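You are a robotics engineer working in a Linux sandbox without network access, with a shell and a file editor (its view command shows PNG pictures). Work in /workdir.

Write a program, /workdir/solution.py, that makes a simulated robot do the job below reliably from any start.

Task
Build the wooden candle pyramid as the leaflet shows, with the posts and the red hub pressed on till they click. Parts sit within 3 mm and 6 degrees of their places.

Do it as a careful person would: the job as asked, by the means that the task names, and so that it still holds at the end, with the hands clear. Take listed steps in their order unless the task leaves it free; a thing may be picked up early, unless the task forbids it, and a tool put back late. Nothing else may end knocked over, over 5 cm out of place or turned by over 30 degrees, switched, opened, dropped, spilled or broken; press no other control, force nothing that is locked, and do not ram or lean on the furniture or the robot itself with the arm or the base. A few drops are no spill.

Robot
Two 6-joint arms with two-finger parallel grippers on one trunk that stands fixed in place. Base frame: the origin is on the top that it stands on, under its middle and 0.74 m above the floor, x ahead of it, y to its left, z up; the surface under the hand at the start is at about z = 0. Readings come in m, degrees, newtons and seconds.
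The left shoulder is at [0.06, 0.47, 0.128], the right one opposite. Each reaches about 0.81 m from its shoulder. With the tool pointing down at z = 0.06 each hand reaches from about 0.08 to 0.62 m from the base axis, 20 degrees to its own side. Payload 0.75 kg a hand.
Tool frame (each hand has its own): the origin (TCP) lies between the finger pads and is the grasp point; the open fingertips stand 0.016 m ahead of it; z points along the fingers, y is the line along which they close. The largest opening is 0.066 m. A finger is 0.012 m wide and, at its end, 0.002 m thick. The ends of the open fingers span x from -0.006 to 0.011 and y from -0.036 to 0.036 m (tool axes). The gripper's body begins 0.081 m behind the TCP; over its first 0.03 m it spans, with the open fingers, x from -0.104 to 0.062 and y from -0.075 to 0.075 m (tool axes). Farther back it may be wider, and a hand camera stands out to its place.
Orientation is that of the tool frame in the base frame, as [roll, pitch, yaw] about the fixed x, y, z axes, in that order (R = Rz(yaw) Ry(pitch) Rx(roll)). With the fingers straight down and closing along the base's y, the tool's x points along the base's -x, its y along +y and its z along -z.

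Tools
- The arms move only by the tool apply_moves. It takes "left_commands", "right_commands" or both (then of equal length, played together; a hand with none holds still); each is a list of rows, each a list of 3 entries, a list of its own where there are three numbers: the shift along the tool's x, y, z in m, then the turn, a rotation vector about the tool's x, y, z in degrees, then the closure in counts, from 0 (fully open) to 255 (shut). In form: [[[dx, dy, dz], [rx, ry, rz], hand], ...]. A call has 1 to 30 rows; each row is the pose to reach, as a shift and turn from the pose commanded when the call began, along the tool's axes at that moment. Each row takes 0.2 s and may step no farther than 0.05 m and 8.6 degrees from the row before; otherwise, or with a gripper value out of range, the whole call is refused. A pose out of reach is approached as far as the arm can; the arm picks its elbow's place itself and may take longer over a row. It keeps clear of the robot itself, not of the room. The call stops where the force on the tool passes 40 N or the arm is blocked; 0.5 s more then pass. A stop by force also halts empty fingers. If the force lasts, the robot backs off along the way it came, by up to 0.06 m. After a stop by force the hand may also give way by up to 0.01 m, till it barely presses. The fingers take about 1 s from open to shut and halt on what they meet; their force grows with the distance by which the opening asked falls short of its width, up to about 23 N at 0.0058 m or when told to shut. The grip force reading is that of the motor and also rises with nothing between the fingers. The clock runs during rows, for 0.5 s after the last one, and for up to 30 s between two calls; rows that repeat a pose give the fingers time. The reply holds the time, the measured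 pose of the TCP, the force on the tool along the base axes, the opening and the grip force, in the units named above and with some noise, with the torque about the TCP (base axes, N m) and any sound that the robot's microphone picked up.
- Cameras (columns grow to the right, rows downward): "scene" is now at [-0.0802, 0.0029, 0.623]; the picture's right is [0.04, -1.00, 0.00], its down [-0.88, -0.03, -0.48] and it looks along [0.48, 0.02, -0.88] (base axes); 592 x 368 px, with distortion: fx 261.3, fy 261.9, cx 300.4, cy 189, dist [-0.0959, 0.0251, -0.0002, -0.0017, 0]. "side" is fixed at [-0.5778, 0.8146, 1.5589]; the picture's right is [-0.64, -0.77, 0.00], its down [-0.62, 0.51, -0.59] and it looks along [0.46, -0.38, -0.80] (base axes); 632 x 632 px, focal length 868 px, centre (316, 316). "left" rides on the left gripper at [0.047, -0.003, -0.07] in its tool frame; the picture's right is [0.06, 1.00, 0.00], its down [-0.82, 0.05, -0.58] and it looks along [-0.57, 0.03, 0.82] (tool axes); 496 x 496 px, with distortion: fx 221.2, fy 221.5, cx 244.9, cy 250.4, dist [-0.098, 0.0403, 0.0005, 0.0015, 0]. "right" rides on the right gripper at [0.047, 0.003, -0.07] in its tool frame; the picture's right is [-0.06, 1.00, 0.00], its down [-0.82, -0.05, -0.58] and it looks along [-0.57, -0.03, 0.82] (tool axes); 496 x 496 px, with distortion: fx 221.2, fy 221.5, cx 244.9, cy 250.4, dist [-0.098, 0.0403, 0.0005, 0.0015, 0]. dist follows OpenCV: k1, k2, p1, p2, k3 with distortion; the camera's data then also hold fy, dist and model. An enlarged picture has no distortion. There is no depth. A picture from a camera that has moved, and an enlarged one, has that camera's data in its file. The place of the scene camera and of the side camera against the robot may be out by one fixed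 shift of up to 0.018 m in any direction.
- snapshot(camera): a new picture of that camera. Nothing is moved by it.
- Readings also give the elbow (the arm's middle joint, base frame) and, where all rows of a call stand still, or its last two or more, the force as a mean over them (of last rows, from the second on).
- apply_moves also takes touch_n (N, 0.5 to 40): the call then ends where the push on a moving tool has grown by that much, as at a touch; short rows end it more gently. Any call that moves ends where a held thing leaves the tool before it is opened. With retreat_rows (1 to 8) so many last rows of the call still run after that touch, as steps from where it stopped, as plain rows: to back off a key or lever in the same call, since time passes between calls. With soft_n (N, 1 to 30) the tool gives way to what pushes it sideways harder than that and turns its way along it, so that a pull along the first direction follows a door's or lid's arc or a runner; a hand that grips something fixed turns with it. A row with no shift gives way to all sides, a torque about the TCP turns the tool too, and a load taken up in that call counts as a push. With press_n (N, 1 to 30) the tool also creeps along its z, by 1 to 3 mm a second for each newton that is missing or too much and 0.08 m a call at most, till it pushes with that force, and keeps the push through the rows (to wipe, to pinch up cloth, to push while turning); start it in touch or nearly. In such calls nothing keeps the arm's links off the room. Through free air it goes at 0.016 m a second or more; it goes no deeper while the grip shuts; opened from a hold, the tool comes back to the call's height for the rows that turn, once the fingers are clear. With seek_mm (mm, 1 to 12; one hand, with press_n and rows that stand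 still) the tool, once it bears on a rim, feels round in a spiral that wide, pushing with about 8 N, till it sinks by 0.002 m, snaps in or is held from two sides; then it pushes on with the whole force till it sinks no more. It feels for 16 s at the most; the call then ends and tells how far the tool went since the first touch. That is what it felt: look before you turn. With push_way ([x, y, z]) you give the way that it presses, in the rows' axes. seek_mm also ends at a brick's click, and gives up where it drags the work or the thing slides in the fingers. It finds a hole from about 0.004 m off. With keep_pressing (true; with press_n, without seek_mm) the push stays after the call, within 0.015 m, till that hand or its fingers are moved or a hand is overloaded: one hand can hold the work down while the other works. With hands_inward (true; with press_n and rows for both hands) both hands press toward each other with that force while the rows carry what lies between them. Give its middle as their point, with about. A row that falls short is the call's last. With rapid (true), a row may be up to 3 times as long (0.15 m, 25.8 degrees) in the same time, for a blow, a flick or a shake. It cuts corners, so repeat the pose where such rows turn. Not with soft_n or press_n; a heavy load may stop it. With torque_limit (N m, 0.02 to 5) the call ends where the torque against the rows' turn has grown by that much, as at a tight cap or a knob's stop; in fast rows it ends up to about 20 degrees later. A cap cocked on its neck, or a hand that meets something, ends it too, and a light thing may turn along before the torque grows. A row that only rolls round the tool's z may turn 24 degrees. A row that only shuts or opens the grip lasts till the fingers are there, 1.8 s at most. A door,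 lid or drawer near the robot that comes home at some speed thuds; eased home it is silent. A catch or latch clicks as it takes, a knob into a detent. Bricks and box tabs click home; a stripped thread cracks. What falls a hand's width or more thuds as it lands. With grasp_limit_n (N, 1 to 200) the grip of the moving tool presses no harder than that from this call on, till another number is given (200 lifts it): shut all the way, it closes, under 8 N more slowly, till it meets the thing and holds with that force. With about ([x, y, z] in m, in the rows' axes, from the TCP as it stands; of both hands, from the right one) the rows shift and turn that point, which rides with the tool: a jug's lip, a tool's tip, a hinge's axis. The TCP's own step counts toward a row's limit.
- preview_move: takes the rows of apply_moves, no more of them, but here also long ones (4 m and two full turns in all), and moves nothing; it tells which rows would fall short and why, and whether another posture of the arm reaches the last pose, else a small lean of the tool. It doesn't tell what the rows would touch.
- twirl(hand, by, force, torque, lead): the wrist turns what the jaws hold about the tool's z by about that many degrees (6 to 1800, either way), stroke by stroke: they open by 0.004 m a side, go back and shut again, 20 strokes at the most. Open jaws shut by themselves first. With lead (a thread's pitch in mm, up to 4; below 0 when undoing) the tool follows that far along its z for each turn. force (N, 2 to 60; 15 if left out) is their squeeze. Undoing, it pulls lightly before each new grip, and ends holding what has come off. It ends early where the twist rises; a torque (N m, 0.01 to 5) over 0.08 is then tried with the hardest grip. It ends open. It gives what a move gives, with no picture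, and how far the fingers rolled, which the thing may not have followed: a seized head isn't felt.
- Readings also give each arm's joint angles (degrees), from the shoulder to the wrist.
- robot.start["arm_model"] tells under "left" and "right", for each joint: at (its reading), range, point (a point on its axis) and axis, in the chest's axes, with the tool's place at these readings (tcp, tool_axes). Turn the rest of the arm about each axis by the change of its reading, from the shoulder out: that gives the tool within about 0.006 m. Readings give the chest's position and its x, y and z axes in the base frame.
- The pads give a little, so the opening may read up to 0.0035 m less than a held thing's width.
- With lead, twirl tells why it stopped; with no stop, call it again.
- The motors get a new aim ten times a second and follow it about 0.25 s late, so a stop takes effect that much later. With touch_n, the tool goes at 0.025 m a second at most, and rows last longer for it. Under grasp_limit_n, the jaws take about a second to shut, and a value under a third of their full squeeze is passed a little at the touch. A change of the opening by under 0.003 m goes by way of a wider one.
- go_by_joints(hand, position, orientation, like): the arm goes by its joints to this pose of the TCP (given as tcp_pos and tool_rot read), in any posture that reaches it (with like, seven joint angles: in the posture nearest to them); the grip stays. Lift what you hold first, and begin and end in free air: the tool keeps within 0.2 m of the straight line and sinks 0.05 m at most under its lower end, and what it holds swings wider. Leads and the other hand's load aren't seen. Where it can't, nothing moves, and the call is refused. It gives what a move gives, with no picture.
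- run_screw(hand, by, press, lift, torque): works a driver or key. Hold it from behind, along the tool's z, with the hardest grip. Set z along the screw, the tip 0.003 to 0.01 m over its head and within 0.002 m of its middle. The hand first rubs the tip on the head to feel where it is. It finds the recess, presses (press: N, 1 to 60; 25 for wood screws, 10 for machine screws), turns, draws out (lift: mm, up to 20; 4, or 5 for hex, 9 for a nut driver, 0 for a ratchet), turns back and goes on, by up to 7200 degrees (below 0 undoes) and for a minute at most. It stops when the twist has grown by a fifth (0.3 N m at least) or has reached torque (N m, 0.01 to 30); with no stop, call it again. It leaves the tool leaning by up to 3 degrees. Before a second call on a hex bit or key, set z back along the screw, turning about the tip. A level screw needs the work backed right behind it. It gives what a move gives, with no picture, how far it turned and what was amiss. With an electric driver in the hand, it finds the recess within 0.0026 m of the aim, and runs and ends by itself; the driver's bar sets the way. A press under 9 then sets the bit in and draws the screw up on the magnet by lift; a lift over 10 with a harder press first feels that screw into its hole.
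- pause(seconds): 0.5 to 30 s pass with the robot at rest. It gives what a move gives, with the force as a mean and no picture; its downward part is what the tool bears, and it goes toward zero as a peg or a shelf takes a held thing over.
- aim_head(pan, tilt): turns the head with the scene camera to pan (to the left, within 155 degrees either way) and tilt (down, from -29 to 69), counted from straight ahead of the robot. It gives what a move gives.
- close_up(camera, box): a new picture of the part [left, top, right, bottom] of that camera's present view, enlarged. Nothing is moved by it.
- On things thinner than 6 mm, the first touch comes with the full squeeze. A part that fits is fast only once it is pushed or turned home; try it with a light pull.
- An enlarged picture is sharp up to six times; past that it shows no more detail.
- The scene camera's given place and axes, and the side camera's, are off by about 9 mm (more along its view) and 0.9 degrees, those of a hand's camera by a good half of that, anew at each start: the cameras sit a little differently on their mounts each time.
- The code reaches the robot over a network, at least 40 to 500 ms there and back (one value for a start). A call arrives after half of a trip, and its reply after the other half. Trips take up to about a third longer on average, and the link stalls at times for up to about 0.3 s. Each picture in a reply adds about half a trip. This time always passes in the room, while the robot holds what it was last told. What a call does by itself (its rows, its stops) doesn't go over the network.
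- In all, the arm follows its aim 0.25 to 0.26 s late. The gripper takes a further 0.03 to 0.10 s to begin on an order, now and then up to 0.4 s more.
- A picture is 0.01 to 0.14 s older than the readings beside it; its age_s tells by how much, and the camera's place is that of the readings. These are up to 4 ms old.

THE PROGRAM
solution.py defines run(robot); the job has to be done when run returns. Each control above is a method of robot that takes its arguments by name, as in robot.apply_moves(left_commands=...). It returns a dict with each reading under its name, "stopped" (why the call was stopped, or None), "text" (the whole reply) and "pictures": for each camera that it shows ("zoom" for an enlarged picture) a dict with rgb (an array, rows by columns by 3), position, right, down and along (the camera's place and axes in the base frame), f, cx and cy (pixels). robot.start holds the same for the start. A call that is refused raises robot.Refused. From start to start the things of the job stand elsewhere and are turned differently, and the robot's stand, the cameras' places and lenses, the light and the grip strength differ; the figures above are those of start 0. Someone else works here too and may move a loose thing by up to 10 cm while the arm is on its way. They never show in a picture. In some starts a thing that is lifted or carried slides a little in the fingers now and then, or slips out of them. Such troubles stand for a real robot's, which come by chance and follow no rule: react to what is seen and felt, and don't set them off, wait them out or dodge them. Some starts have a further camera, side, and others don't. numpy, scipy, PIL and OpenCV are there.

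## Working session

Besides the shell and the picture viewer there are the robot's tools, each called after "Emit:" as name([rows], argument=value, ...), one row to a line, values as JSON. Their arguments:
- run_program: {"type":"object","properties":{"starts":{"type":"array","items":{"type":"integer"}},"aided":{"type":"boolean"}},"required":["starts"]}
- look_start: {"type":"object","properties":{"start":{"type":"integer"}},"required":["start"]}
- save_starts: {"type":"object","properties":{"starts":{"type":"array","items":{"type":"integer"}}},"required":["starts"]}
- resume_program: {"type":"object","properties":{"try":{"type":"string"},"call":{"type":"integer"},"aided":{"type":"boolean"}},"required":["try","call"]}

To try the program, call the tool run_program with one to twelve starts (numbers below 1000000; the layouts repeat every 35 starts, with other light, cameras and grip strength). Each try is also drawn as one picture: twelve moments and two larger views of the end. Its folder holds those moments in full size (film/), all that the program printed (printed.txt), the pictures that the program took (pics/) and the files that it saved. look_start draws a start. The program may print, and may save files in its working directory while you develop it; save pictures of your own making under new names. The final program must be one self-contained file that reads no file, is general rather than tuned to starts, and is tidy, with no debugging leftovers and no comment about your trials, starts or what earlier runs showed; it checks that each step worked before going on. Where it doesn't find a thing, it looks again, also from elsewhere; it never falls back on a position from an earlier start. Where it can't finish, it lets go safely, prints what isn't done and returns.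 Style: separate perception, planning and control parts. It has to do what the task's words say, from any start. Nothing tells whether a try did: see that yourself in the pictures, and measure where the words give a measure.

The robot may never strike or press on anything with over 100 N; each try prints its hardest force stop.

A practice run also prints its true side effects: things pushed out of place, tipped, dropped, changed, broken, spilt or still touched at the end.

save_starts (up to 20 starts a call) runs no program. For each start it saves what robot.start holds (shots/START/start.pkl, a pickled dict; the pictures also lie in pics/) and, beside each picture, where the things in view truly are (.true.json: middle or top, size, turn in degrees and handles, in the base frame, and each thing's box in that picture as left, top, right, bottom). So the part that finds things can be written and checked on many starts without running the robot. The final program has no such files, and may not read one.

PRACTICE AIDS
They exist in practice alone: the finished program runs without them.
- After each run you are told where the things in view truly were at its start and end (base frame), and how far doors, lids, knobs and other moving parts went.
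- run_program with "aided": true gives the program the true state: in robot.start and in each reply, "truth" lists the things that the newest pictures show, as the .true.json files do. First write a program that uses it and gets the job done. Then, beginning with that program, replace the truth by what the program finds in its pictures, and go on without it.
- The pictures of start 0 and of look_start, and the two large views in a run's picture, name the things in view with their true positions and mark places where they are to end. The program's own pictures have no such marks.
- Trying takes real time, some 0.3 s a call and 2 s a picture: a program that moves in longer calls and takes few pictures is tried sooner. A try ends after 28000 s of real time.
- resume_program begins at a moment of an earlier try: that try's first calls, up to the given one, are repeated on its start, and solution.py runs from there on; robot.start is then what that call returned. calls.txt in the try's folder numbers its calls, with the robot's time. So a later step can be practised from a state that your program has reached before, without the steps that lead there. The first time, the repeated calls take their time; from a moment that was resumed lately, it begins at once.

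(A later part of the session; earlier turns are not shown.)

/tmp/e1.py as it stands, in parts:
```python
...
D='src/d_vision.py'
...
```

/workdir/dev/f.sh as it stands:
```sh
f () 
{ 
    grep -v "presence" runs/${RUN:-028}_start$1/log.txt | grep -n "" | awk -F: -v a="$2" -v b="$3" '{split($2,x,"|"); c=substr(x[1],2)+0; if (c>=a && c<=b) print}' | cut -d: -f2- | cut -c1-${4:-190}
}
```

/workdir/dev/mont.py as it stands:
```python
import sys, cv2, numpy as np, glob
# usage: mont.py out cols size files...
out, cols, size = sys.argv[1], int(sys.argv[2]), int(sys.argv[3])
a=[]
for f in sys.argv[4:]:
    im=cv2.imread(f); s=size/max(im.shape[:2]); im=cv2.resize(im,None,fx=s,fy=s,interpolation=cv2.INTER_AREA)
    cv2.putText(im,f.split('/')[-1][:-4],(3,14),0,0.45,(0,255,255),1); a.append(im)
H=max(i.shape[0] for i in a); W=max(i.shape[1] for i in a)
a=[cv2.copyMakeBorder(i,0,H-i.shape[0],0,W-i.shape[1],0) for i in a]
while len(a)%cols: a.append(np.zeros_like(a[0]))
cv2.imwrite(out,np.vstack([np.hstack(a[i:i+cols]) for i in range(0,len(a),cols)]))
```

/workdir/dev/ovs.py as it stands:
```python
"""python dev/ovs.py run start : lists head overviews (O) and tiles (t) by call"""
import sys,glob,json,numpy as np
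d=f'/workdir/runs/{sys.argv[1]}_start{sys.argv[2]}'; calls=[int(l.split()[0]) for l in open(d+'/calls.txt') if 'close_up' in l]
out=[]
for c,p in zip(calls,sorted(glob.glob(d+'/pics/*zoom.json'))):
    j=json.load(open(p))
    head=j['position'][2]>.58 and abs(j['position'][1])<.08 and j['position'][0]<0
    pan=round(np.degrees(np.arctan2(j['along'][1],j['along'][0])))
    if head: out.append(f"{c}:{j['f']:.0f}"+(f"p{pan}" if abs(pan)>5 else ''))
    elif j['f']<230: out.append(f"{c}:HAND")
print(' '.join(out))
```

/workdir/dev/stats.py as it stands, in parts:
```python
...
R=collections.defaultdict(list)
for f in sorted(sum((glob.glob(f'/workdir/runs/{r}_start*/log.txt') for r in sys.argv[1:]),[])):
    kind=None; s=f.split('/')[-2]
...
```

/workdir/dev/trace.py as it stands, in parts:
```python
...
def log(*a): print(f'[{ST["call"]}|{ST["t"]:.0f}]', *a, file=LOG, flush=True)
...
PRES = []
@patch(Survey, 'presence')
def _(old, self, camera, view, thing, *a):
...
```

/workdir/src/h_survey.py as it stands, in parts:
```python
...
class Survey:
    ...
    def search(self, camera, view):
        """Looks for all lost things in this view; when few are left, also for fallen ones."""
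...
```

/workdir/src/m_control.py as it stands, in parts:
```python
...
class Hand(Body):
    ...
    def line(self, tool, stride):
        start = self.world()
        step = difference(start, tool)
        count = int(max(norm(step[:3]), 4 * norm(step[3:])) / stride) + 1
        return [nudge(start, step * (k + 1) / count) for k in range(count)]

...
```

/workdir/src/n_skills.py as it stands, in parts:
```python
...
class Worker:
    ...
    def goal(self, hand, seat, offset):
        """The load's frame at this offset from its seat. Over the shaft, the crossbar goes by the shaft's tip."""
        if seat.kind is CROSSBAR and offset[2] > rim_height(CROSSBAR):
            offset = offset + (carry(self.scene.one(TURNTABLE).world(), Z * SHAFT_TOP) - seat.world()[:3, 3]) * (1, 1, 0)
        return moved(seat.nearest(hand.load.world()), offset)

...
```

```bash
cd /workdir; . dev/f.sh; f 14 222 345 175 | grep -v "travel\|TEXT"
```

```text
[222|393]   head says [-0.36 -0.1  -0.11 -0.02  0.1 ] 0.94/237 0.79/59
[222|393]   lined up in 2 [ 0.49  0.28  0.03 -0.06  0.1   0.  ]
[223|396]   stroke -10.5 [ 0.22 -0.12  4.76 -0.12  0.11  0.  ] F [ 0.5 -0.8  2.9] gap 13.4 q [-48.  19.  95.   1.  47.  -1.]
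[224|397]   stroke -6.8 [ 0.89  0.15 -0.24 -0.13 -0.09 -0.  ] F [1.5 0.2 4.5] gap 13.4 q [-48.  20.  95.   1.  46.  -1.]
[228|401]   fit 103 left post ok sup 0.87 n 177 sur 0.3 [ 0.48 -0.22 -0.16 -0.02  0.02 -0.03]
[228|401]   LEFT post seated [ 0.41 -0.18 -0.16 -0.01  0.03 -0.  ]
[228|401]   TRUTH [391. 106.  77.] -70.0 0 believed [388.4 110.4  15.9] yaw 31 tilt 0.0
[229|401] ===== PICK candle left cost 0.4 grip 1 spare False at [242.6 -24.9  -0. ] yaw -1 tilt 0.0 
[232|407]   fit 104 left candle ok sup 0.91 n 233 sur 0.7 [ 0.14 -0.35 -0.16 -0.07 -0.13 -0.09]
[234|409]   fit 105 left candle ok sup 0.89 n 229 sur 1.1 [ 0.27 -0.21  0.16  0.03 -0.04 -0.08]
[235|411]   grasp miss [ 0.12  0.18 -0.18  0.    0.13 -0.13] F [-1.9  5.5  1.7] gap 31.9 q [-68.  28.  89.  -6.  43.  14.]
[238|414]   fit 106 left candle ok sup 0.98 n 149 sur 0.5 [ 0.76 -0.59  0.08 -0.69 -0.53  0.01]
[238|414]   in hand [-0.66 -0.09  0.08  0.25  0.62 -0.24] F [ 1.2 -0.9 -4. ] gap 12.7 q [-68.  25.  86.  -5.  48.  13.]
[238|414] ----- FIT candle left [306.   36.1  18. ] yaw 15 tilt 0.1
[240|417]   fit 107 left candle ok sup 0.97 n 131 sur 0.3 [ 0.07 -0.08 -0.04 -0.13 -0.08  0.  ]
[240|417]   fit 108 left base ok sup 0.89 n 236 sur 1.2 [-0.96 -0.24  0.15 -0.06  0.08 -0.34]
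[242|419]   fit 109 left candle ok sup 0.88 n 130 sur 0.4 [ 0.02 -0.01 -0.16  0.21  0.07  0.  ]
[242|419]   fit 110 left base ok sup 0.90 n 240 sur 0.6 [ 0.19  0.12 -0.   -0.01  0.02 -0.01]
[243|419]   head says [-0.02  0.01  0.    0.    0.  ] 0.96/238 0.02/8
[244|422]   lined up in 3 [-0.65  0.07 -0.42 -0.05 -0.29 -0.  ]
[245|423]   stroke -10.1 [ 0.69 -0.02 10.27 -0.1  -0.79 -0.  ] F [-3.5  7.2  8.7] gap 12.7 q [-60.  20.  95.  -2.  44.   4.]
[247|426]   stroke 18.0 [-4.73  0.07 13.17 -0.15  1.11  0.  ] F [-1.1  1.  -3.8] gap 12.7 q [-60.  20.  94.  -2.  46.   4.]
[248|426]   fit 111 left candle ok sup 0.89 n 131 sur 0.7 [-0.38  1.33  0.07  2.3   0.65 -0.01]
[248|426]   fit 112 left base ok sup 0.94 n 248 sur 0.5 [ 0.   -0.01 -0.06  0.01  0.01 -0.2 ]
[250|428]   fit 113 left candle ok sup 0.83 n 139 sur 0.6 [-0.02  0.14 -0.13  0.47  0.14 -0.01]
[250|428]   fit 114 left base ok sup 0.92 n 240 sur 1.1 [-0.39 -0.13  0.12 -0.02  0.   -0.15]
[251|428]   head says [-0.02  0.01  0.01 -0.    0.  ] 0.95/243 0.62/8
[251|428]   lined up in 2 [-0.39 -0.49 -0.7  -0.14  0.52  0.  ]
[252|430]   stroke -9.8 [ 0.05 -0.51 10.04 -0.15 -0.    0.  ] F [-2.2  2.6  8.5] gap 12.7 q [-60.  19.  97.  -2.  40.   4.]
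[254|433]   stroke 18.0 [-5.25 -0.57 12.73 -0.21  1.79  0.  ] F [ 1.   0.1 -3.9] gap 12.7 q [-60.  19.  96.  -2.  43.   4.]
[255|433]   fit 115 left candle ok sup 0.89 n 138 sur 0.7 [-0.44  1.36  0.06  2.32  0.75 -0.01]
[255|433]   fit 116 left base ok sup 0.94 n 247 sur 0.6 [ 0.07  0.25  0.11 -0.03 -0.01 -0.07]
[257|435]   fit 117 left candle ok sup 0.82 n 141 sur 0.4 [ 0.01  0.04 -0.14  0.38  0.09 -0.  ]
[257|435]   fit 118 left base ok sup 0.91 n 235 sur 0.8 [ 0.   -0.28 -0.05  0.    0.01 -0.08]
[258|435]   head says [-0.02  0.    0.01  0.   -0.  ] 0.96/243 0.00/0
[258|435]   lined up in 2 [-0.55  0.31 -0.46  0.1   0.51  0.  ]
[259|437]   stroke -10.0 [ 1.64 -0.1   6.    0.04  0.27  0.  ] F [ 1.6 -0.3  3.2] gap 12.7 q [-60.  19. 100.  -1.  36.   3.]
[260|438]   stroke -8.0 [ 1.78 -0.08 -0.57  0.11  0.16  0.  ] F [-0.8 -0.8  7.1] gap 12.7 q [-60.  19. 100.  -1.  34.   3.]
[261|438]   fit 119 left candle ok sup 0.92 n 75 sur 0.4 [ 0.01 -0.13 -0.17  0.34  0.15 -0.01]
[261|438]   fit 120 left base ok sup 0.92 n 240 sur 0.8 [-0.22  0.02  0.14 -0.01 -0.02 -0.05]
[265|443]   fit 121 left candle ok sup 0.93 n 165 sur 0.9 [ 0.47 -0.83 -1.44  1.51  0.49  0.01]
[265|443]   LEFT candle seated [ 0.45 -0.77 -1.41  1.49  0.49 -0.  ]
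[265|443]   TRUTH [309.  32.  46.] 68.0 0 believed [306.7  35.8  16.6] yaw 16 tilt 1.6
[268|450]   fit 122 scene base ok sup 0.96 n 242 sur 0.2 [0.02 0.01 0.01 0.   0.   0.05]
[269|450]   fit 123 scene turntable ok sup 0.79 n 255 sur 0.3 [-0.09  0.04 -0.02 -0.02 -0.02 -0.  ]
[269|450]   turned turntable by -0.0 lead 849
[269|450]   fit 124 scene snowman ok sup 0.91 n 94 sur 0.2 [ 0.16  0.18  0.04 -0.    0.02  0.37]
[270|450]   fit 125 scene candle ok sup 0.93 n 121 sur 1.2 [-0.04  0.26 -0.12 -1.13 -0.03 -0.04]
[270|450] ===== PICK candle left cost 1.5 grip 1 spare False at [202.2 -55.4  -0. ] yaw 4 tilt 0.0 
[273|460]   fit 126 left candle ok sup 0.96 n 231 sur 1.3 [ 0.77  0.36 -0.27 -0.03 -0.08  0.18]
[275|462]   fit 127 left candle ok sup 0.97 n 229 sur 0.5 [ 0.13 -0.14 -0.07 -0.02 -0.01 -0.01]
[276|464]   grasp miss [-0.59 -0.26  0.16 -0.15  0.56  0.03] F [-2.5  7.4  0.5] gap 32.5 q [-75.  31.  83.   0.  46.  -1.]
[279|467]   fit 128 left candle ok sup 0.99 n 152 sur 0.6 [ 0.01 -0.86  0.3  -0.29 -0.25 -0.01]
[279|467]   in hand [-1.03 -0.19  0.21  0.02  0.7  -0.03] F [ 0.9 -2.  -4.6] gap 13.1 q [-75.  28.  80.  -0.  51.  -0.]
[279|467] ----- FIT candle left [470.1  35.9  18.1] yaw -30 tilt 0.0
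[281|475]   fit 129 left candle ok sup 0.90 n 134 sur 0.6 [-0.11  0.03 -0.2   0.37  0.13 -0.01]
[281|475]   fit 130 left base ok sup 0.90 n 229 sur 0.6 [-0.25 -0.43 -0.04 -0.09  0.05 -0.05]
[283|476]   fit 131 left candle ok sup 0.90 n 134 sur 0.3 [ 0.   -0.07 -0.13  0.19  0.05 -0.  ]
[283|476]   fit 132 left base ok sup 0.89 n 232 sur 0.5 [-0.03 -0.14 -0.14 -0.08  0.02  0.02]
[284|476]   head says [ 0.02 -0.02 -0.02  0.    0.01] 0.93/240 0.07/11
[285|479]   lined up in 3 [-0.11  0.8   1.41  0.1  -0.3  -0.  ]
[286|480]   stroke -11.9 [ 0.61  0.42 10.18 -0.16 -0.49 -0.  ] F [ 3.7 -2.1 10.7] gap 13.1 q [-40.  49.  45. -21.  76.  72.]
[288|483]   stroke 18.0 [-0.53  0.52 22.87 -0.2  -0.03 -0.  ] F [-10.    8.3  -2.7] gap 13.1 q [-40.  49.  43. -20.  79.  71.]
[289|483]   fit 133 left candle ok sup 0.89 n 131 sur 0.6 [-0.38  0.53 -0.13  1.31  0.74 -0.  ]
[289|483]   fit 134 left base ok sup 0.90 n 228 sur 0.3 [-0.04 -0.04 -0.06 -0.04  0.02 -0.01]
[291|485]   fit 135 left candle ok sup 0.94 n 134 sur 0.4 [ 0.05 -0.06 -0.16  0.35  0.11 -0.01]
[291|485]   fit 136 left base ok sup 0.89 n 229 sur 0.6 [-0.19 -0.08 -0.02 -0.06  0.02  0.01]
[292|485]   head says [ 0.02 -0.02 -0.01  0.    0.  ] 0.91/240 0.06/11
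[292|485]   lined up in 2 [ 0.33  0.79 -0.15  0.44  0.23  0.  ]
[293|488]   stroke -10.3 [ 0.75 -1.34  9.53 -0.2  -0.14 -0.  ] F [ 4.7 -4.6 12. ] gap 13.1 q [-40.  48.  47. -22.  74.  74.]
[295|490]   stroke 18.0 [-0.03 -1.22 23.23 -0.14  0.35  0.  ] F [-10.    8.   -1.6] gap 13.1 q [-40.  48.  45. -22.  78.  72.]
[296|490]   fit 137 left candle ok sup 0.86 n 142 sur 0.8 [-0.46  1.34  0.12  2.53  0.88  0.01]
[296|490]   fit 138 left base ok sup 0.89 n 226 sur 0.2 [-0.05  0.09 -0.01 -0.02  0.03  0.01]
[298|492]   fit 139 left candle ok sup 0.86 n 147 sur 0.3 [ 0.05 -0.06 -0.13  0.32  0.08 -0.01]
[298|492]   fit 140 left base ok sup 0.89 n 231 sur 0.4 [-0.07 -0.13 -0.07 -0.06  0.02  0.01]
[299|492]   head says [-0.62  0.84  1.18 -1.54 -0.78] 0.92/240 0.79/24
[300|495]   lined up in 3 [ 1.02 -0.87  1.98 -0.13 -0.43 -0.  ]
[301|496]   stroke -12.5 [ 2.73 -1.91 10.44 -0.51 -0.58 -0.  ] F [ 4.4 -2.6 13.4] gap 13.1 q [-40.  47.  49. -24.  73.  74.]
[303|499]   stroke 18.0 [ 1.46 -1.9  22.12 -0.51  0.07 -0.  ] F [-8.4  6.5 -2.1] gap 13.1 q [-40.  47.  46. -24.  75.  73.]
[304|499]   fit 141 left candle ok sup 0.85 n 144 sur 0.6 [-0.19  1.08  0.08  2.04  0.42  0.01]
[304|499]   fit 142 left base ok sup 0.89 n 227 sur 0.2 [-0.04 -0.01  0.04 -0.02  0.03 -0.02]
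[306|501]   fit 143 left candle ok sup 0.86 n 147 sur 0.4 [ 0.07 -0.08 -0.1   0.32  0.03 -0.01]
[306|501]   fit 144 left base ok sup 0.89 n 228 sur 0.6 [ 0.07 -0.18 -0.12 -0.06  0.02  0.02]
[307|501]   head says [-0.34  0.44  0.57 -0.75 -0.38] 0.93/241 0.93/23
[309|504]   lined up in 4 [ 0.28  0.65  0.6   0.15 -0.16  0.  ]
[310|506]   stroke -11.1 [ 0.68 -0.36 10.71 -0.46 -0.57 -0.  ] F [ 4.8 -3.2 13. ] gap 13.1 q [-39.  46.  51. -26.  71.  75.]
[312|508]   stroke 18.0 [-2.23 -0.68 19.02 -0.45  0.35 -0.  ] F [-5.8  5.3 -2.5] gap 13.1 q [-39.  46.  50. -25.  73.  74.]
[313|508]   fit 145 left candle ok sup 0.84 n 145 sur 1.0 [-0.44  1.94  0.22  3.28  0.75  0.02]
[313|508]   fit 146 left base ok sup 0.89 n 228 sur 0.5 [-0.17  0.15  0.14 -0.    0.05 -0.05]
[315|511]   fit 147 left candle ok sup 0.82 n 150 sur 0.4 [ 0.05 -0.02 -0.06  0.32  0.07 -0.01]
[315|511]   fit 148 left base ok sup 0.89 n 226 sur 0.6 [-0.2  -0.02 -0.02 -0.07  0.04  0.03]
[316|511]   head says [-0.02  0.02  0.02 -0.01 -0.02] 0.93/240 0.92/10
[316|511]   lined up in 2 [-0.26  0.51 -0.53  0.14 -0.01  0.  ]
[317|513]   stroke -10.0 [-0.68 -1.08 10.77 -0.13 -0.06 -0.  ] F [ 1.8 -1.9 10.1] gap 13.1 q [-38.  45.  54. -29.  69.  78.]
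[319|515]   stroke 18.0 [-2.72 -1.01 19.66 -0.2   0.81  0.  ] F [-7.   5.3 -2.4] gap 13.1 q [-38.  45.  53. -29.  71.  76.]
[320|515]   fit 149 left candle ok sup 0.82 n 145 sur 0.5 [-0.14  0.44 -0.08  1.12  0.48 -0.04]
[320|515]   fit 150 left base ok sup 0.90 n 227 sur 0.3 [ 0.05  0.02 -0.04 -0.04  0.02  0.01]
[322|517]   fit 151 left candle ok sup 0.78 n 151 sur 0.3 [ 0.02 -0.03 -0.08  0.36  0.12 -0.01]
[322|517]   fit 152 left base ok sup 0.89 n 226 sur 0.3 [ 0.01 -0.08 -0.01 -0.04  0.03  0.  ]
[323|517]   head says [-0.03  0.02  0.03 -0.01 -0.02] 0.93/241 0.72/11
[323|517]   lined up in 2 [-0.11  0.24  1.25  0.49  0.29  0.  ]
[324|520]   stroke -11.8 [-1.89 -1.15 10.47 -0.2   0.13 -0.  ] F [ 0.6  1.2 10.9] gap 13.1 q [-38.  44.  57. -31.  67.  79.]
[326|522]   stroke 18.0 [-5.07 -0.49 16.38 -0.16  1.3   0.  ] F [-5.6  4.3 -2.2] gap 13.1 q [-37.  44.  56. -31.  69.  77.]
[327|522]   fit 153 left candle ok sup 0.88 n 144 sur 0.4 [-0.19  0.2  -0.09  0.91  0.49  0.  ]
[327|522]   fit 154 left base ok sup 0.90 n 232 sur 0.9 [-0.32 -0.11  0.18 -0.02  0.06 -0.08]
[327|522] !!!!! SETBACK the candle has turned in the fingers
[329|526]   stroke 25.0 [-8.4   0.49 28.66  0.71  3.21  0.  ] F [-4.1  3.  -2.1] gap 13.1 q [-37.  44.  53. -30.  73.  76.]
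[329|526] ----- FIT candle left [471.   35.9  18.1] yaw -30 tilt 0.0
[331|527]   fit 155 left candle ok sup 0.94 n 157 sur 0.4 [ 0.08 -0.16  0.03  0.12  0.03 -0.01]
[331|527]   fit 156 left base ok sup 0.91 n 230 sur 0.3 [-0.01  0.03 -0.01 -0.04  0.01 -0.04]
[333|529]   fit 157 left candle ok sup 0.82 n 157 sur 0.5 [ 0.02  0.06 -0.11  0.38  0.08 -0.  ]
[333|529]   fit 158 left base ok sup 0.91 n 225 sur 0.4 [-0.01  0.   -0.12 -0.06  0.01  0.03]
[334|529]   head says [-0.   -0.01  0.    0.01 -0.  ] 0.92/241 0.20/11
[335|531]   lined up in 3 [-0.22 -0.8  -0.35 -0.13 -0.19 -0.  ]
[336|533]   stroke -10.2 [-0.06 -0.52 10.27 -0.35 -0.18 -0.  ] F [1.1 1.1 9.2] gap 13.1 q [-37.  44.  57. -33.  67.  82.]
[338|536]   stroke 18.0 [-2.28 -0.48 18.54 -0.28  0.78 -0.  ] F [-6.   3.5 -1.8] gap 13.1 q [-37.  44.  55. -33.  69.  81.]
[339|536]   fit 159 left candle ok sup 0.88 n 148 sur 0.3 [-0.11  0.31 -0.13  0.84  0.24  0.01]
[339|536]   fit 160 left base ok sup 0.90 n 226 sur 0.3 [ 0.04  0.07 -0.08 -0.04  0.01  0.02]
[341|538]   fit 161 left candle ok sup 0.87 n 156 sur 0.4 [ 0.09 -0.02 -0.05  0.37  0.05 -0.01]
[341|538]   fit 162 left base ok sup 0.91 n 228 sur 0.6 [ 0.02 -0.16 -0.05 -0.04  0.02  0.  ]
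[342|538]   head says [-0.4   0.57  0.63 -1.26 -0.56] 0.91/240 0.83/22
[343|540]   lined up in 3 [ 0.78 -0.13  0.05  0.03 -0.14  0.  ]
[344|541]   stroke -10.5 [ 0.07 -1.46 10.32 -0.65 -0.36 -0.  ] F [ 3.7 -0.5 10.6] gap 13.1 q [-37.  44.  57. -34.  67.  82.]
```

```bash
cd /workdir; d=runs/028_start14/fits; python dev/mont.py /tmp/a.png 3 500 $d/104.jpg $d/105.jpg $d/106.jpg $d/109.jpg $d/111.jpg $d/121.jpg $d/131.jpg $d/145.jpg $d/151.jpg
```

```text
(no output)
```

View /tmp/a.png

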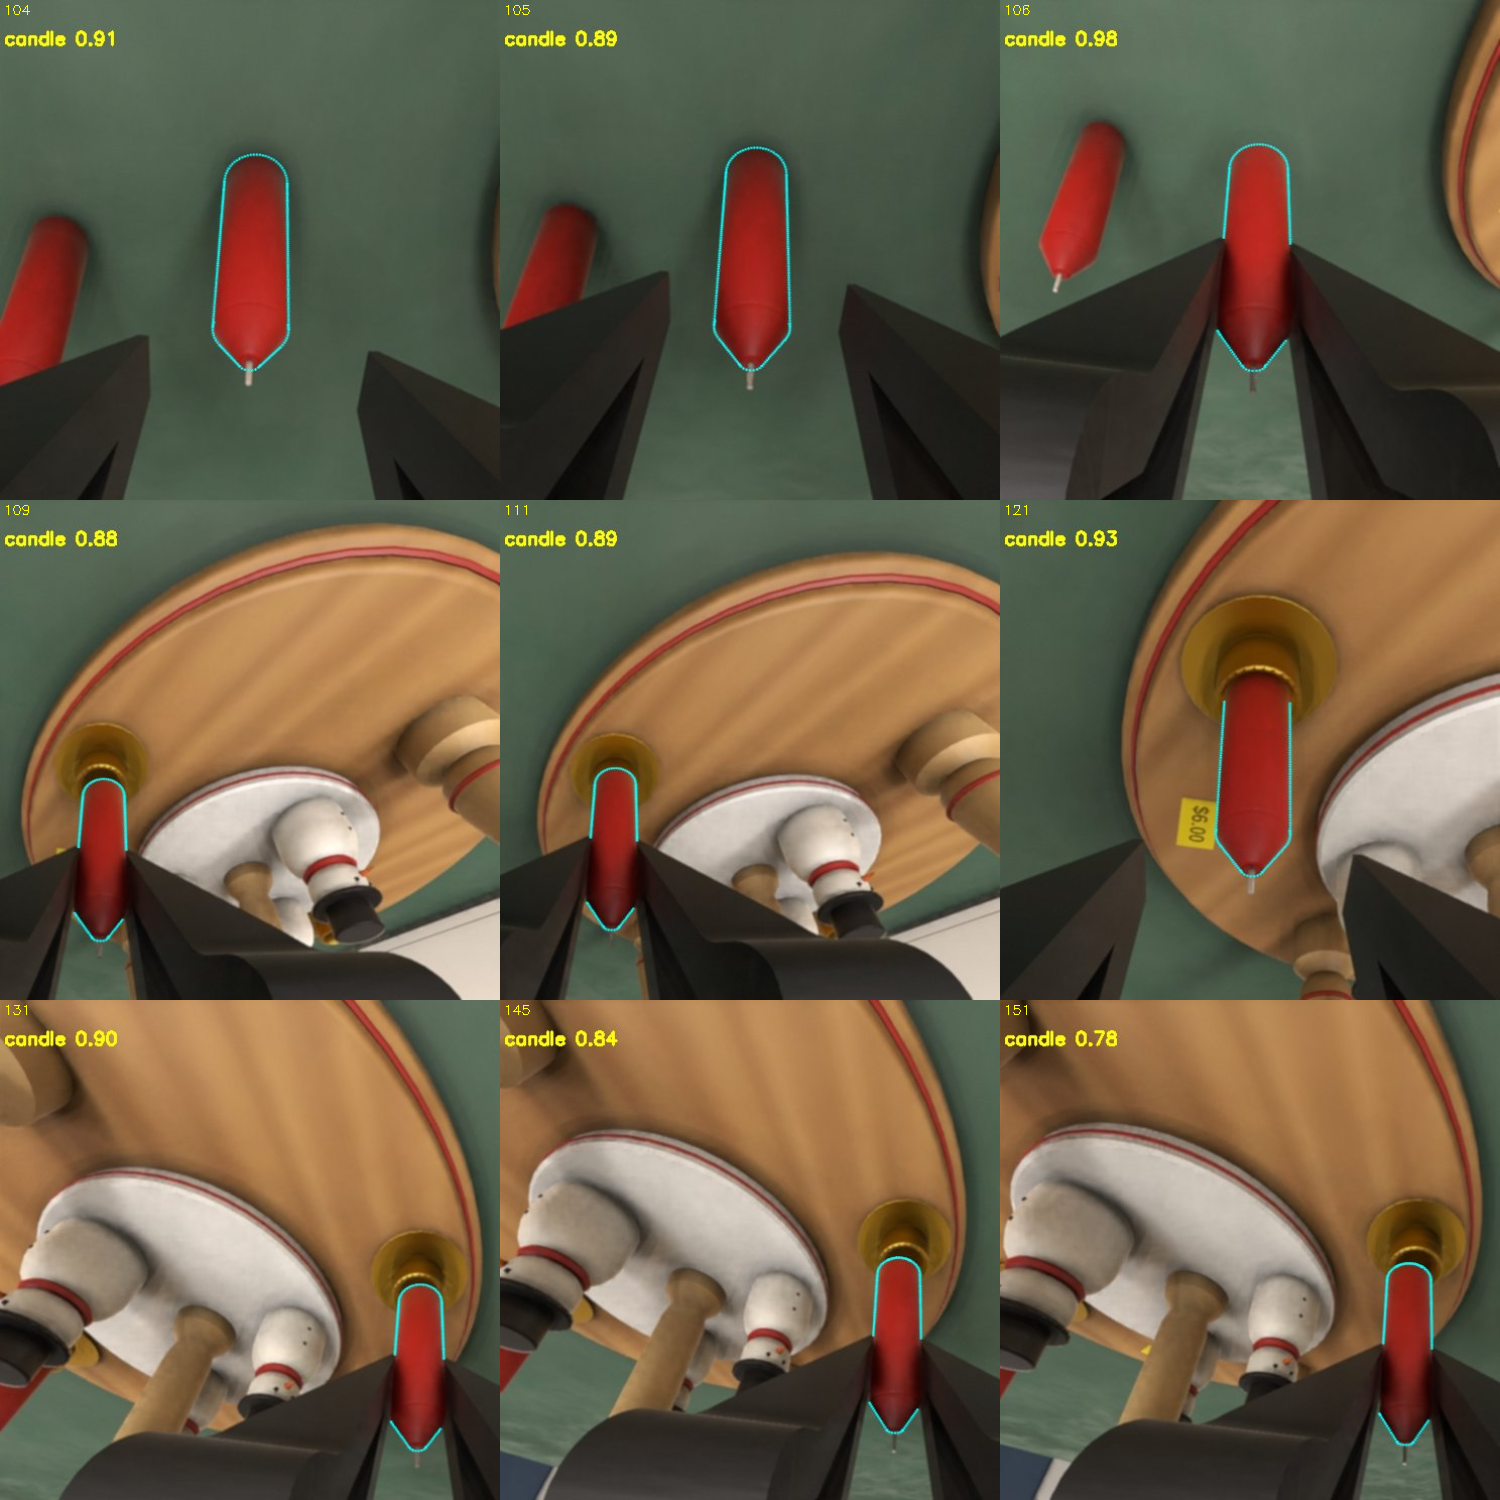

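```bash
cd /workdir; grep -n "ASIDES =" bak/src_ctx6/n_skills.py src/n_skills.py; cat dev/stats.py; cat > dev/scat.py <<'E'
"""python dev/scat.py runs.. : scatter of absolute line-up places, entered or not"""
import sys,glob,re,numpy as np,cv2,collections
A=((-0.5, 0), (-1.5, 0), (0.5, 0), (-1.5, 1), (-1.5, -1), (-2.5, 0), (0.5, 1), (0.5, -1))
RIM=dict(turntable=12,snowman=7.8,post=11.5,candle=11,crossbar=50,hub=12,vane=12,cross2=16)
vec=lambda s:np.array(s.split(),float); D=collections.defaultdict(list)
for run in sys.argv[1:]:
  for d in sorted(glob.glob(f'/workdir/runs/{run}_start*')):
    lined=None
    for l in open(d+'/log.txt'):
        if '----- FIT' in l: kind=l.split()[3]; hand=l.split()[4]; k=0; lined=None
        m=re.search(r'lined up in \d+ \[(.*?)\]( aside \[(.*?)\])?',l)
        if m: lined=vec(m[1]); aside=vec(m[3]) if m[3] else np.array(A[k])
        m=re.search(r'stroke (\S+) \[(.*?)\] F \[(.*?)\].*q \[(.*?)\]',l)
        if m and lined is not None:
            a=vec(m[2]); ok=a[2]<RIM[kind]-2.5
            D[kind].append((*(lined[:2]+aside),*a[:2],ok,k,hand=='left',vec(m[4])[2])); k+=1; lined=None
            if ok and kind=='crossbar': kind='cross2'; k=0
im=np.full((1000,1600,3),255,np.uint8)
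for n,(kind,r) in enumerate(D.items()):
    c=np.array([200+400*(n%4),250+500*(n//4)]); r=np.array(r,float)
    for g in range(-3,4):
        col=(0,0,0) if g==0 else (220,220,220)
        cv2.line(im,(c[0]+60*g,c[1]-220),(c[0]+60*g,c[1]+220),col); cv2.line(im,(c[0]-190,c[1]+60*g),(c[0]+190,c[1]+60*g),col)
    cv2.putText(im,kind,(c[0]-190,c[1]-225),0,.8,(0,0,0),2)
    for x,y,ax,ay,ok,k,left,q in r:
        p=(int(c[0]+60*y),int(c[1]-60*x)); cv2.circle(im,p,5,(0,160,0) if ok else (0,0,255),-1 if k==0 else 1)
    ok=r[:,4]>0; print(kind,len(r),'ok',ok.sum(),'mean ok',r[ok,:2].mean(0).round(2),'after',r[ok,2:4].mean(0).round(2),'fail',r[~ok,:2].mean(0).round(2) if (~ok).any() else '', 'by along',[(b,f'{(ok&m).sum()}/{m.sum()}') for b in np.arange(-2.5,2,.5) for m in [(r[:,0]>=b)&(r[:,0]<b+.5)] if m.any()].__repr__().replace('np.float64',''))
cv2.imwrite('/tmp/a.png',im)
E
python dev/scat.py 027 028
```

```text
bak/src_ctx6/n_skills.py:13:    ASIDES = ((-0.5, 0), (-1.5, 0), (0.5, 0), (-1.5, 1), (-1.5, -1), (-2.5, 0), (0.5, 1), (0.5, -1))
src/n_skills.py:13:    ASIDES = ((-0.5, 0), (-1.5, 0), (0.5, 0), (-1.5, 1), (-1.5, -1), (-2.5, 0), (0.5, 1), (0.5, -1))
"""python dev/stats.py 027 : first strokes per kind"""
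import re,sys,glob,collections,numpy as np
np.set_printoptions(precision=1,suppress=True,linewidth=200)
RIM=dict(turntable=12,snowman=7.8,post=11.5,candle=10,crossbar=16,hub=12,vane=12)
R=collections.defaultdict(list)
for f in sorted(sum((glob.glob(f'/workdir/runs/{r}_start*/log.txt') for r in sys.argv[1:]),[])):
    kind=None; s=f.split('/')[-2]
    for l in open(f):
        m=re.search(r'FIT (\w+) (\w+)',l)
        if m: kind=m[1]; cur=[]; R[kind].append((s,l.split('|')[0][1:],cur)); lined=None
        if 'lined up' in l: lined=np.array(l.split('[')[2].strip(' ]\n').split(),float)
        m=re.search(r'stroke (\S+) \[(.*?)\]',l)
        if m and kind and lined is not None: cur.append((lined,np.array(m[2].split(),float))); lined=None
for kind,L in R.items():
    L=[e for e in L if e[2]]; need=2 if kind=='crossbar' else 1
    ok=[e for e in L if len(e[2])==need]; print(f'== {kind}: {len(ok)}/{len(L)} at first try')
    for k in range(need):
        A=np.array([np.r_[e[2][k][0][:2],e[2][k][1][:3]] for e in ok]); print('   lined',A[:,:2].mean(0),A[:,:2].std(0),'after',A[:,2:].mean(0),A[:,2:].std(0),'z sorted',np.sort(A[:,4])[-8:])
    for s,c,cur in L:
        if len(cur)>need: print('  ',s,c,' '.join(f'({a[0]:.1f},{a[1]:.1f})>({b[0]:.1f},{b[1]:.1f},{b[2]:.1f})' for a,b in cur[:4]),len(cur))
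turntable 41 ok 24 mean ok [-0.32  0.05] after [-0.1   0.15] fail [-1.23  0.03] by along [((-2.5), '0/4'), ((-2.0), '0/2'), ((-1.5), '2/5'), ((-1.0), '9/14'), ((-0.5), '6/8'), ((0.0), '4/5'), ((0.5), '2/2'), ((1.0), '1/1')]
snowman 102 ok 88 mean ok [-0.51  0.  ] after [-0.25 -0.01] fail [-0.92 -0.28] by along [((-2.5), '0/3'), ((-2.0), '2/2'), ((-1.5), '17/20'), ((-1.0), '22/25'), ((-0.5), '32/36'), ((0.0), '13/14'), ((0.5), '2/2')]
post 53 ok 41 mean ok [-0.49  0.02] after [-0.12 -0.06] fail [-1.36  0.11] by along [((-2.5), '0/2'), ((-2.0), '1/2'), ((-1.5), '9/16'), ((-1.0), '8/10'), ((-0.5), '15/15'), ((0.0), '7/7'), ((0.5), '1/1')]
candle 98 ok 41 mean ok [-0.38  0.03] after [ 0.43 -0.05] fail [-1.09  0.04] by along [((-2.5), '1/7'), ((-2.0), '2/11'), ((-1.5), '5/21'), ((-1.0), '12/19'), ((-0.5), '8/14'), ((0.0), '8/14'), ((0.5), '3/4'), ((1.0), '2/2'), ((1.5), '0/2')]
crossbar 76 ok 19 mean ok [-0.59  0.12] after [-0.8  -0.09] fail [-0.71 -0.15] by along [((-2.5), '0/4'), ((-2.0), '1/11'), ((-1.5), '5/16'), ((-1.0), '5/10'), ((-0.5), '6/12'), ((0.0), '1/11'), ((0.5), '0/5'), ((1.0), '1/5')]
cross2 20 ok 19 mean ok [-0.47 -0.01] after [-0.27 -0.12] fail [-0.78 -0.44] by along [((-2.5), '1/1'), ((-1.5), '2/2'), ((-1.0), '5/6'), ((-0.5), '6/6'), ((0.0), '5/5')]
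hub 25 ok 19 mean ok [-0.29  0.11] after [-0.14  0.02] fail [-1.14  0.15] by along [((-2.5), '0/2'), ((-1.5), '3/3'), ((-1.0), '3/6'), ((-0.5), '6/7'), ((0.0), '6/6'), ((1.0), '1/1')]
vane 123 ok 102 mean ok [-0.52  0.04] after [-0.59 -0.03] fail [-0.9   0.08] by along [((-2.5), '2/4'), ((-2.0), '1/5'), ((-1.5), '11/15'), ((-1.0), '38/41'), ((-0.5), '32/38'), ((0.0), '14/15'), ((0.5), '3/4'), ((1.0), '1/1')]
```

View /tmp/a.png

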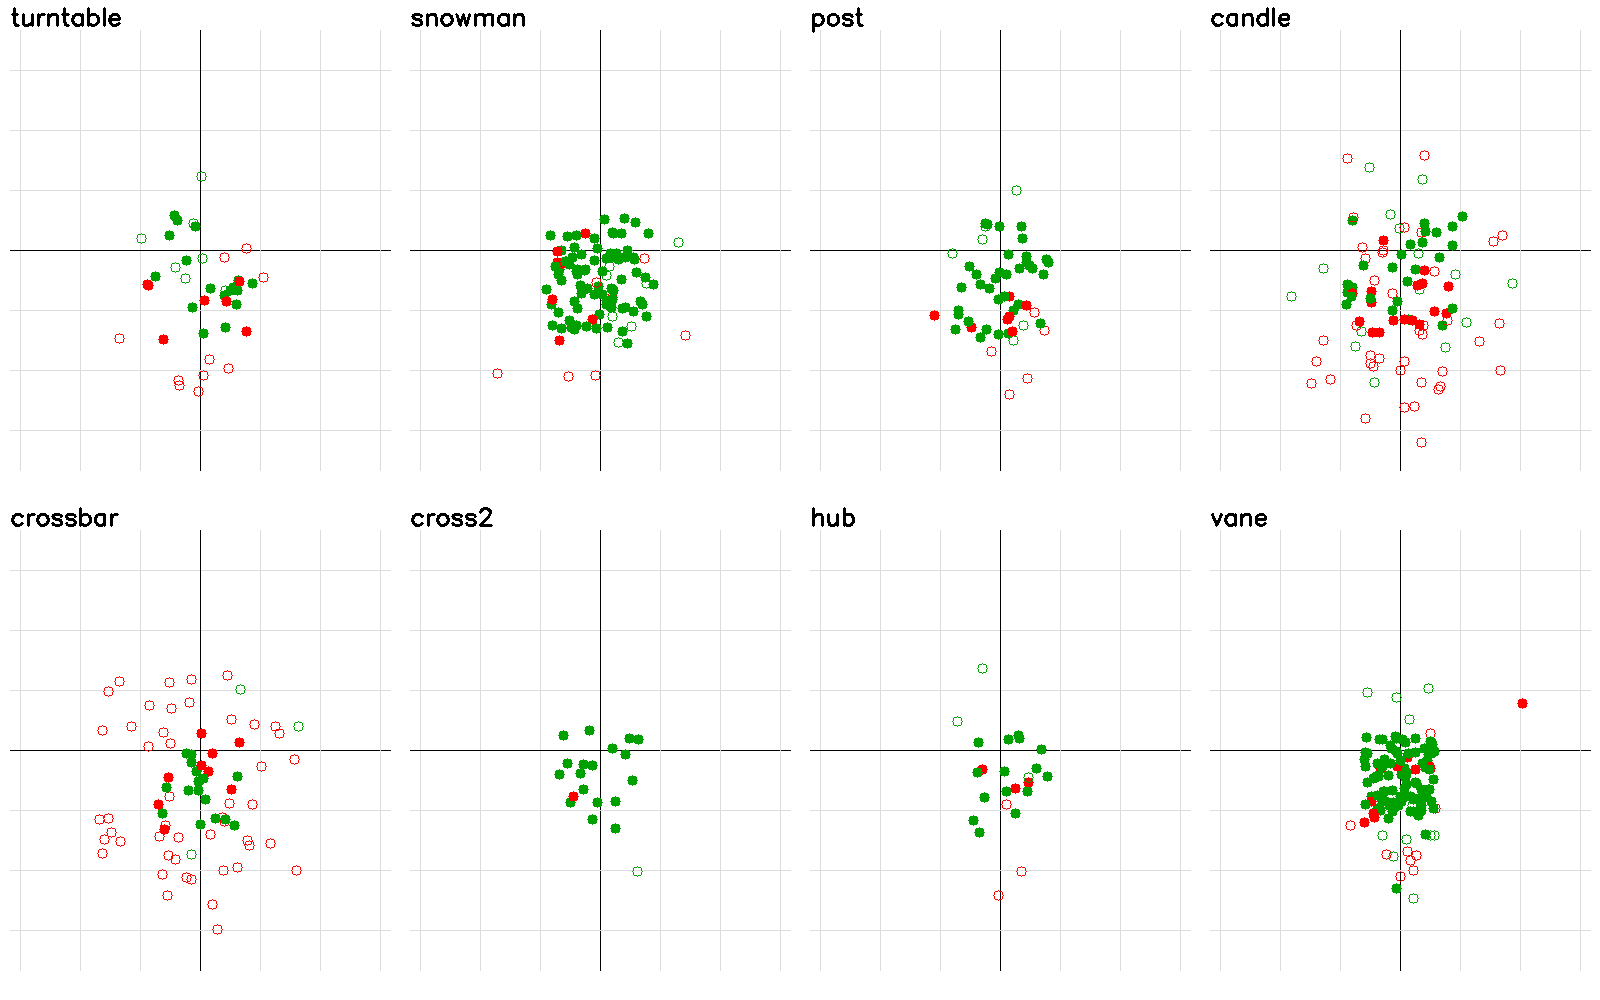

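```bash
cd /workdir; for s in 3 8 12 13 6; do grep -h presence runs/028_start$s/log.txt | sed 's/van [0-9.]*, //g; s/rac [0-9.]*, //; s/presence//' | tail -13 | cut -c1-150; echo; done; python dev/ovs.py 028 8
```

```text
[117|198]    bas 0.94, tur 0.95, cro 0.96, hub 0.85, pos 0.91, pos 0.95, sno 0.85, sno 0.46, sno 0.87, can 0.78, can 0.76 
[140|243]    bas 0.95, tur 1.00, cro 0.96, hub 1.00, pos 0.90, pos 0.91, sno 0.83, sno 1.00, sno 1.00, can 1.00, can 1.00 
[194|334]    bas 0.94, tur 0.93, cro 0.96, hub 1.00, pos 0.90, pos 1.00, sno 0.67, sno 0.48, sno 0.65, can 0.77, can 0.70 
[217|372]    bas 0.94, tur 0.93, cro 0.96, hub 0.85, pos 0.92, pos 1.00, sno 0.65, sno 0.48, sno 0.63, can 0.79, can 0.74 
[242|412]    bas 0.94, tur 0.96, cro 0.96, hub 1.00, pos 1.00, pos 0.88, sno 0.64, sno 0.46, sno 0.68, can 0.77, can 0.74 
[270|454]    bas 0.90, tur 0.90, cro 0.96, hub 0.85, pos 0.71, pos 1.00, sno 0.63, sno 1.00, sno 1.00, can 0.44, can 0.59 DOUBTS candle
[295|490]    bas 0.93, tur 0.95, cro 0.96, hub 0.85, pos 0.71, pos 0.92, sno 0.65, sno 0.48, sno 0.65, can 0.44, can 0.54 DOUBTS candle
[327|538]    bas 0.92, tur 0.96, cro 0.86, hub 0.86, pos 0.70, pos 0.91, can 0.48, can 1.00 
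[349|576]    bas 0.92, tur 0.92, cro 0.84, hub 0.85, pos 0.70, pos 0.91, can 0.43, can 1.00 DOUBTS candle
[378|624]    bas 0.92, tur 0.92, cro 0.76, hub 0.84, pos 1.00, pos 0.79, can 0.41, can 1.00 DOUBTS candle
[406|680]    bas 0.92, tur 0.94, cro 0.72, hub 1.00, pos 0.68, pos 1.00, can 0.38, can 1.00 DOUBTS candle
[426|733]    bas 0.92, tur 0.88, cro 0.77, hub 0.73, pos 0.69, pos 1.00, can 0.40, can 1.00 DOUBTS candle
    likely = self.(camera, view, self.suppose(camera, thing, seat.world()), 0) > 0.5

[138|255]    bas 0.99, tur 1.00, cro 0.91, hub 0.87, pos 0.94, pos 0.87, sno 1.00, sno 0.88, sno 1.00, can 0.76, can 1.00 
[162|300]    bas 0.98, tur 0.92, cro 0.92, hub 0.87, pos 0.94, pos 0.91, sno 0.34, sno 0.37, sno 0.43, can 0.75, can 0.65 DOUBTS snowman snowman snowm
[189|344]    bas 0.98, tur 0.92, cro 0.92, hub 0.86, pos 1.00, pos 0.89, sno 0.35, sno 0.36, sno 0.39, can 1.00, can 0.65 DOUBTS snowman snowman snowm
[236|414]    bas 1.00, tur 1.00, cro 0.92, hub 0.88, pos 1.00, pos 1.00, sno 1.00, sno 1.00, sno 1.00, can 0.76, can 0.64 
[269|463]    bas 1.00, tur 0.90, cro 0.91, hub 0.88, pos 0.99, pos 1.00, sno 1.00, sno 0.30, sno 0.43, can 0.80, can 1.00 DOUBTS snowman snowman
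[306|516]    bas 0.96, tur 0.96, cro 0.92, hub 0.87, pos 0.99, pos 0.91, sno 0.32, sno 0.43, sno 0.45, can 0.48, can 0.45 DOUBTS snowman snowman candl
[351|579]    bas 0.95, tur 0.95, cro 0.78, hub 0.87, pos 0.75, pos 0.89, can 1.00, can 0.41 DOUBTS candle
[379|629]    bas 0.95, tur 0.91, cro 0.78, hub 0.85, pos 0.75, pos 0.88, can 1.00, can 0.40 DOUBTS candle
[406|678]    bas 0.95, tur 0.95, cro 0.72, hub 0.78, pos 0.75, pos 0.90, can 1.00, can 0.39 DOUBTS candle
[433|731]    bas 0.94, tur 0.89, cro 0.73, hub 0.77, pos 0.75, pos 0.90, can 1.00, can 0.41 DOUBTS candle
[464|792]    bas 0.95, tur 0.89, cro 0.72, hub 0.77, pos 0.75, pos 0.90, can 1.00, can 0.41 DOUBTS candle
[486|845]    bas 0.94, tur 0.89, cro 0.72, hub 0.78, pos 0.75, pos 0.90, can 1.00, can 0.37 DOUBTS candle
    likely = self.(camera, view, self.suppose(camera, thing, seat.world()), 0) > 0.5

[219|484]    bas 0.97, tur 0.91, cro 0.88, hub 0.78, pos 1.00, pos 1.00, sno 0.65, sno 0.83, sno 0.55, can 0.79, can 0.80 
[241|525]    bas 0.96, tur 0.91, cro 0.88, hub 0.82, pos 1.00, pos 1.00, sno 0.65, sno 0.83, sno 0.55, can 0.79, can 1.00 
[265|575]    bas 1.00, tur 1.00, cro 0.83, hub 0.82, pos 1.00, pos 1.00, sno 1.00, sno 0.84, sno 1.00, can 0.79, can 1.00 
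[288|622]    bas 0.97, tur 0.90, cro 0.86, hub 1.00, pos 0.73, pos 1.00, sno 0.62, sno 0.82, sno 0.56, can 0.49, can 0.32 DOUBTS candle
[319|682]    bas 0.94, tur 0.93, cro 0.88, hub 0.82, pos 0.65, pos 1.00, can 1.00, can 0.36 DOUBTS candle
[343|730]    bas 0.94, tur 0.93, cro 0.85, hub 0.83, pos 0.64, pos 1.00, can 1.00, can 0.41 DOUBTS candle
[373|792]    bas 0.95, tur 0.90, cro 0.84, hub 0.75, pos 1.00, pos 1.00, can 1.00, can 0.40 DOUBTS candle
[401|859]    bas 0.94, tur 0.88, cro 0.72, hub 1.00, pos 1.00, pos 1.00, can 1.00, can 0.39 DOUBTS candle
[429|924]    bas 1.00, tur 0.88, cro 0.69, hub 1.00, pos 1.00, pos 1.00, can 1.00, can 0.44 DOUBTS candle
[457|987]    bas 1.00, tur 0.89, cro 0.68, hub 1.00, pos 1.00, pos 1.00, can 1.00, can 0.40 DOUBTS candle
[488|1066]    bas 1.00, tur 0.90, cro 1.00, hub 1.00, pos 1.00, pos 1.00, can 1.00, can 0.45 
[507|1114]    bas 1.00, tur 0.89, cro 0.73, hub 0.63, pos 1.00, pos 1.00, can 1.00, can 0.46 
[546|1207]    bas 1.00, tur 0.88, cro 0.71, hub 0.56, pos 1.00, pos 1.00, can 1.00, can 0.46 

[289|485]    bas 0.97, tur 0.90, cro 0.86, hub 0.84, pos 0.92, pos 0.87, sno 0.50, sno 0.54, sno 0.44, can 1.00, can 0.47 DOUBTS snowman
[330|549]    bas 0.96, tur 0.89, cro 0.94, hub 0.85, pos 0.92, pos 0.83, can 1.00, can 0.53 
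[352|586]    bas 0.97, tur 0.89, cro 0.90, hub 0.89, pos 0.86, pos 0.83, can 1.00, can 0.46 
[390|650]    bas 0.96, tur 0.88, cro 0.89, hub 0.85, pos 0.86, pos 0.73, can 1.00, can 0.54 
[408|692]    bas 0.97, tur 0.88, cro 0.88, hub 0.86, pos 0.86, pos 0.73, can 1.00, can 0.48 
[434|744]    bas 0.96, tur 0.90, cro 0.81, hub 0.79, pos 0.85, pos 0.90, can 1.00, can 0.50 
[460|795]    bas 0.96, tur 0.86, cro 0.73, hub 0.77, pos 0.84, pos 1.00, can 1.00, can 0.51 
[478|840]    bas 0.96, tur 0.87, cro 0.69, hub 0.60, pos 0.83, pos 1.00, can 1.00, can 0.49 
[541|956]    bas 0.96, tur 0.86, cro 0.77, hub 0.52, pos 0.83, pos 1.00, can 1.00, can 0.50 
[559|993]    bas 0.97, tur 0.85, cro 0.77, hub 0.52, pos 0.84, pos 1.00, can 1.00, can 0.49 
[589|1052]    bas 0.96, tur 0.83, cro 0.85, hub 0.50, pos 1.00, pos 0.73, can 1.00, can 0.52 
[608|1092]    bas 0.96, tur 0.82, cro 0.81, hub 0.51, pos 1.00, pos 0.73, can 1.00, can 0.48 
[633|1151]    bas 0.96, tur 0.82, cro 0.81, hub 0.40, pos 1.00, pos 0.73, can 1.00, can 0.49 DOUBTS hub

[227|462]    bas 0.96, tur 0.90, cro 0.91, hub 0.93, pos 0.81, pos 1.00, sno 0.59, sno 0.51, sno 0.58, can 0.78, can 1.00 
[273|535]    bas 0.96, tur 0.92, cro 0.92, hub 0.93, pos 0.76, pos 1.00, sno 0.58, sno 1.00, sno 0.63, can 0.79, can 0.51 
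[297|584]    bas 0.96, tur 0.95, cro 0.91, hub 0.93, pos 0.77, pos 0.83, sno 0.58, sno 0.52, sno 0.67, can 0.46, can 0.50 
[326|638]    bas 0.96, tur 0.98, cro 0.83, hub 0.93, pos 0.80, pos 0.85, can 1.00, can 0.48 
[349|682]    bas 0.96, tur 0.98, cro 0.84, hub 0.88, pos 0.81, pos 0.84, can 1.00, can 0.47 
[372|733]    bas 0.95, tur 0.96, cro 0.83, hub 0.85, pos 0.81, pos 0.84, can 1.00, can 0.46 
[401|805]    bas 0.95, tur 0.89, cro 0.84, hub 0.81, pos 0.80, pos 0.84, can 1.00, can 0.49 
[427|865]    bas 0.93, tur 0.89, cro 0.84, hub 0.79, pos 0.81, pos 0.84, can 1.00, can 0.46 
[453|925]    bas 0.94, tur 0.91, cro 0.85, hub 0.73, pos 0.80, pos 0.84, can 1.00, can 0.49 
[472|975]    bas 0.94, tur 0.92, cro 0.85, hub 0.73, pos 0.80, pos 0.84, can 1.00, can 0.43 DOUBTS candle
[502|1041]    bas 0.93, tur 0.92, cro 0.81, hub 0.69, pos 0.81, pos 1.00, can 1.00, can 0.46 
[522|1098]    bas 0.93, tur 0.92, cro 0.82, hub 0.71, pos 0.80, pos 1.00, can 1.00, can 0.44 DOUBTS candle
[551|1171]    bas 0.96, tur 0.92, cro 0.63, hub 0.42, pos 0.76, pos 1.00, can 1.00, can 0.46 DOUBTS hub

6:228 7:228 8:656 9:1037 10:1127 11:1074 12:1450 13:1402 14:1359 15:1460 16:1449 17:1313 18:1412 19:1439 20:1378 21:1352 22:1388 23:1376 24:1437 25:1465 26:1412 27:1461 28:1459 29:1468 30:599 31:604 32:1400 33:1382 34:564 35:1394 58:228 59:228 62:HAND 64:HAND 68:HAND 71:HAND 73:HAND 74:920 85:HAND 89:HAND 90:228 105:1271 113:228 115:1144 116:1249 130:1283 138:228 154:1271 162:228 164:1144 165:1249 166:1259 167:1249 177:HAND 179:HAND 180:1043 189:228 191:1144 192:1249 193:1259 194:1249 206:HAND 208:HAND 209:1058 222:HAND 224:HAND 225:1043 236:228 253:1144 261:1144 269:228 271:1154 272:1250 273:1250 287:998 295:978 306:228 308:1154 309:1249 310:1250 311:1506 322:HAND 324:HAND 326:HAND 327:879 331:HAND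 332:985 337:HAND 339:HAND 340:978 346:HAND 351:228 353:1154 354:1491 370:1044 379:228 381:1144 382:1491 396:1466 406:228 408:1144 409:1491 423:1471 433:228 435:1144 436:1491 451:1488 464:228 466:1154 467:1491 486:228 488:1154 489:1491 490:1276
```

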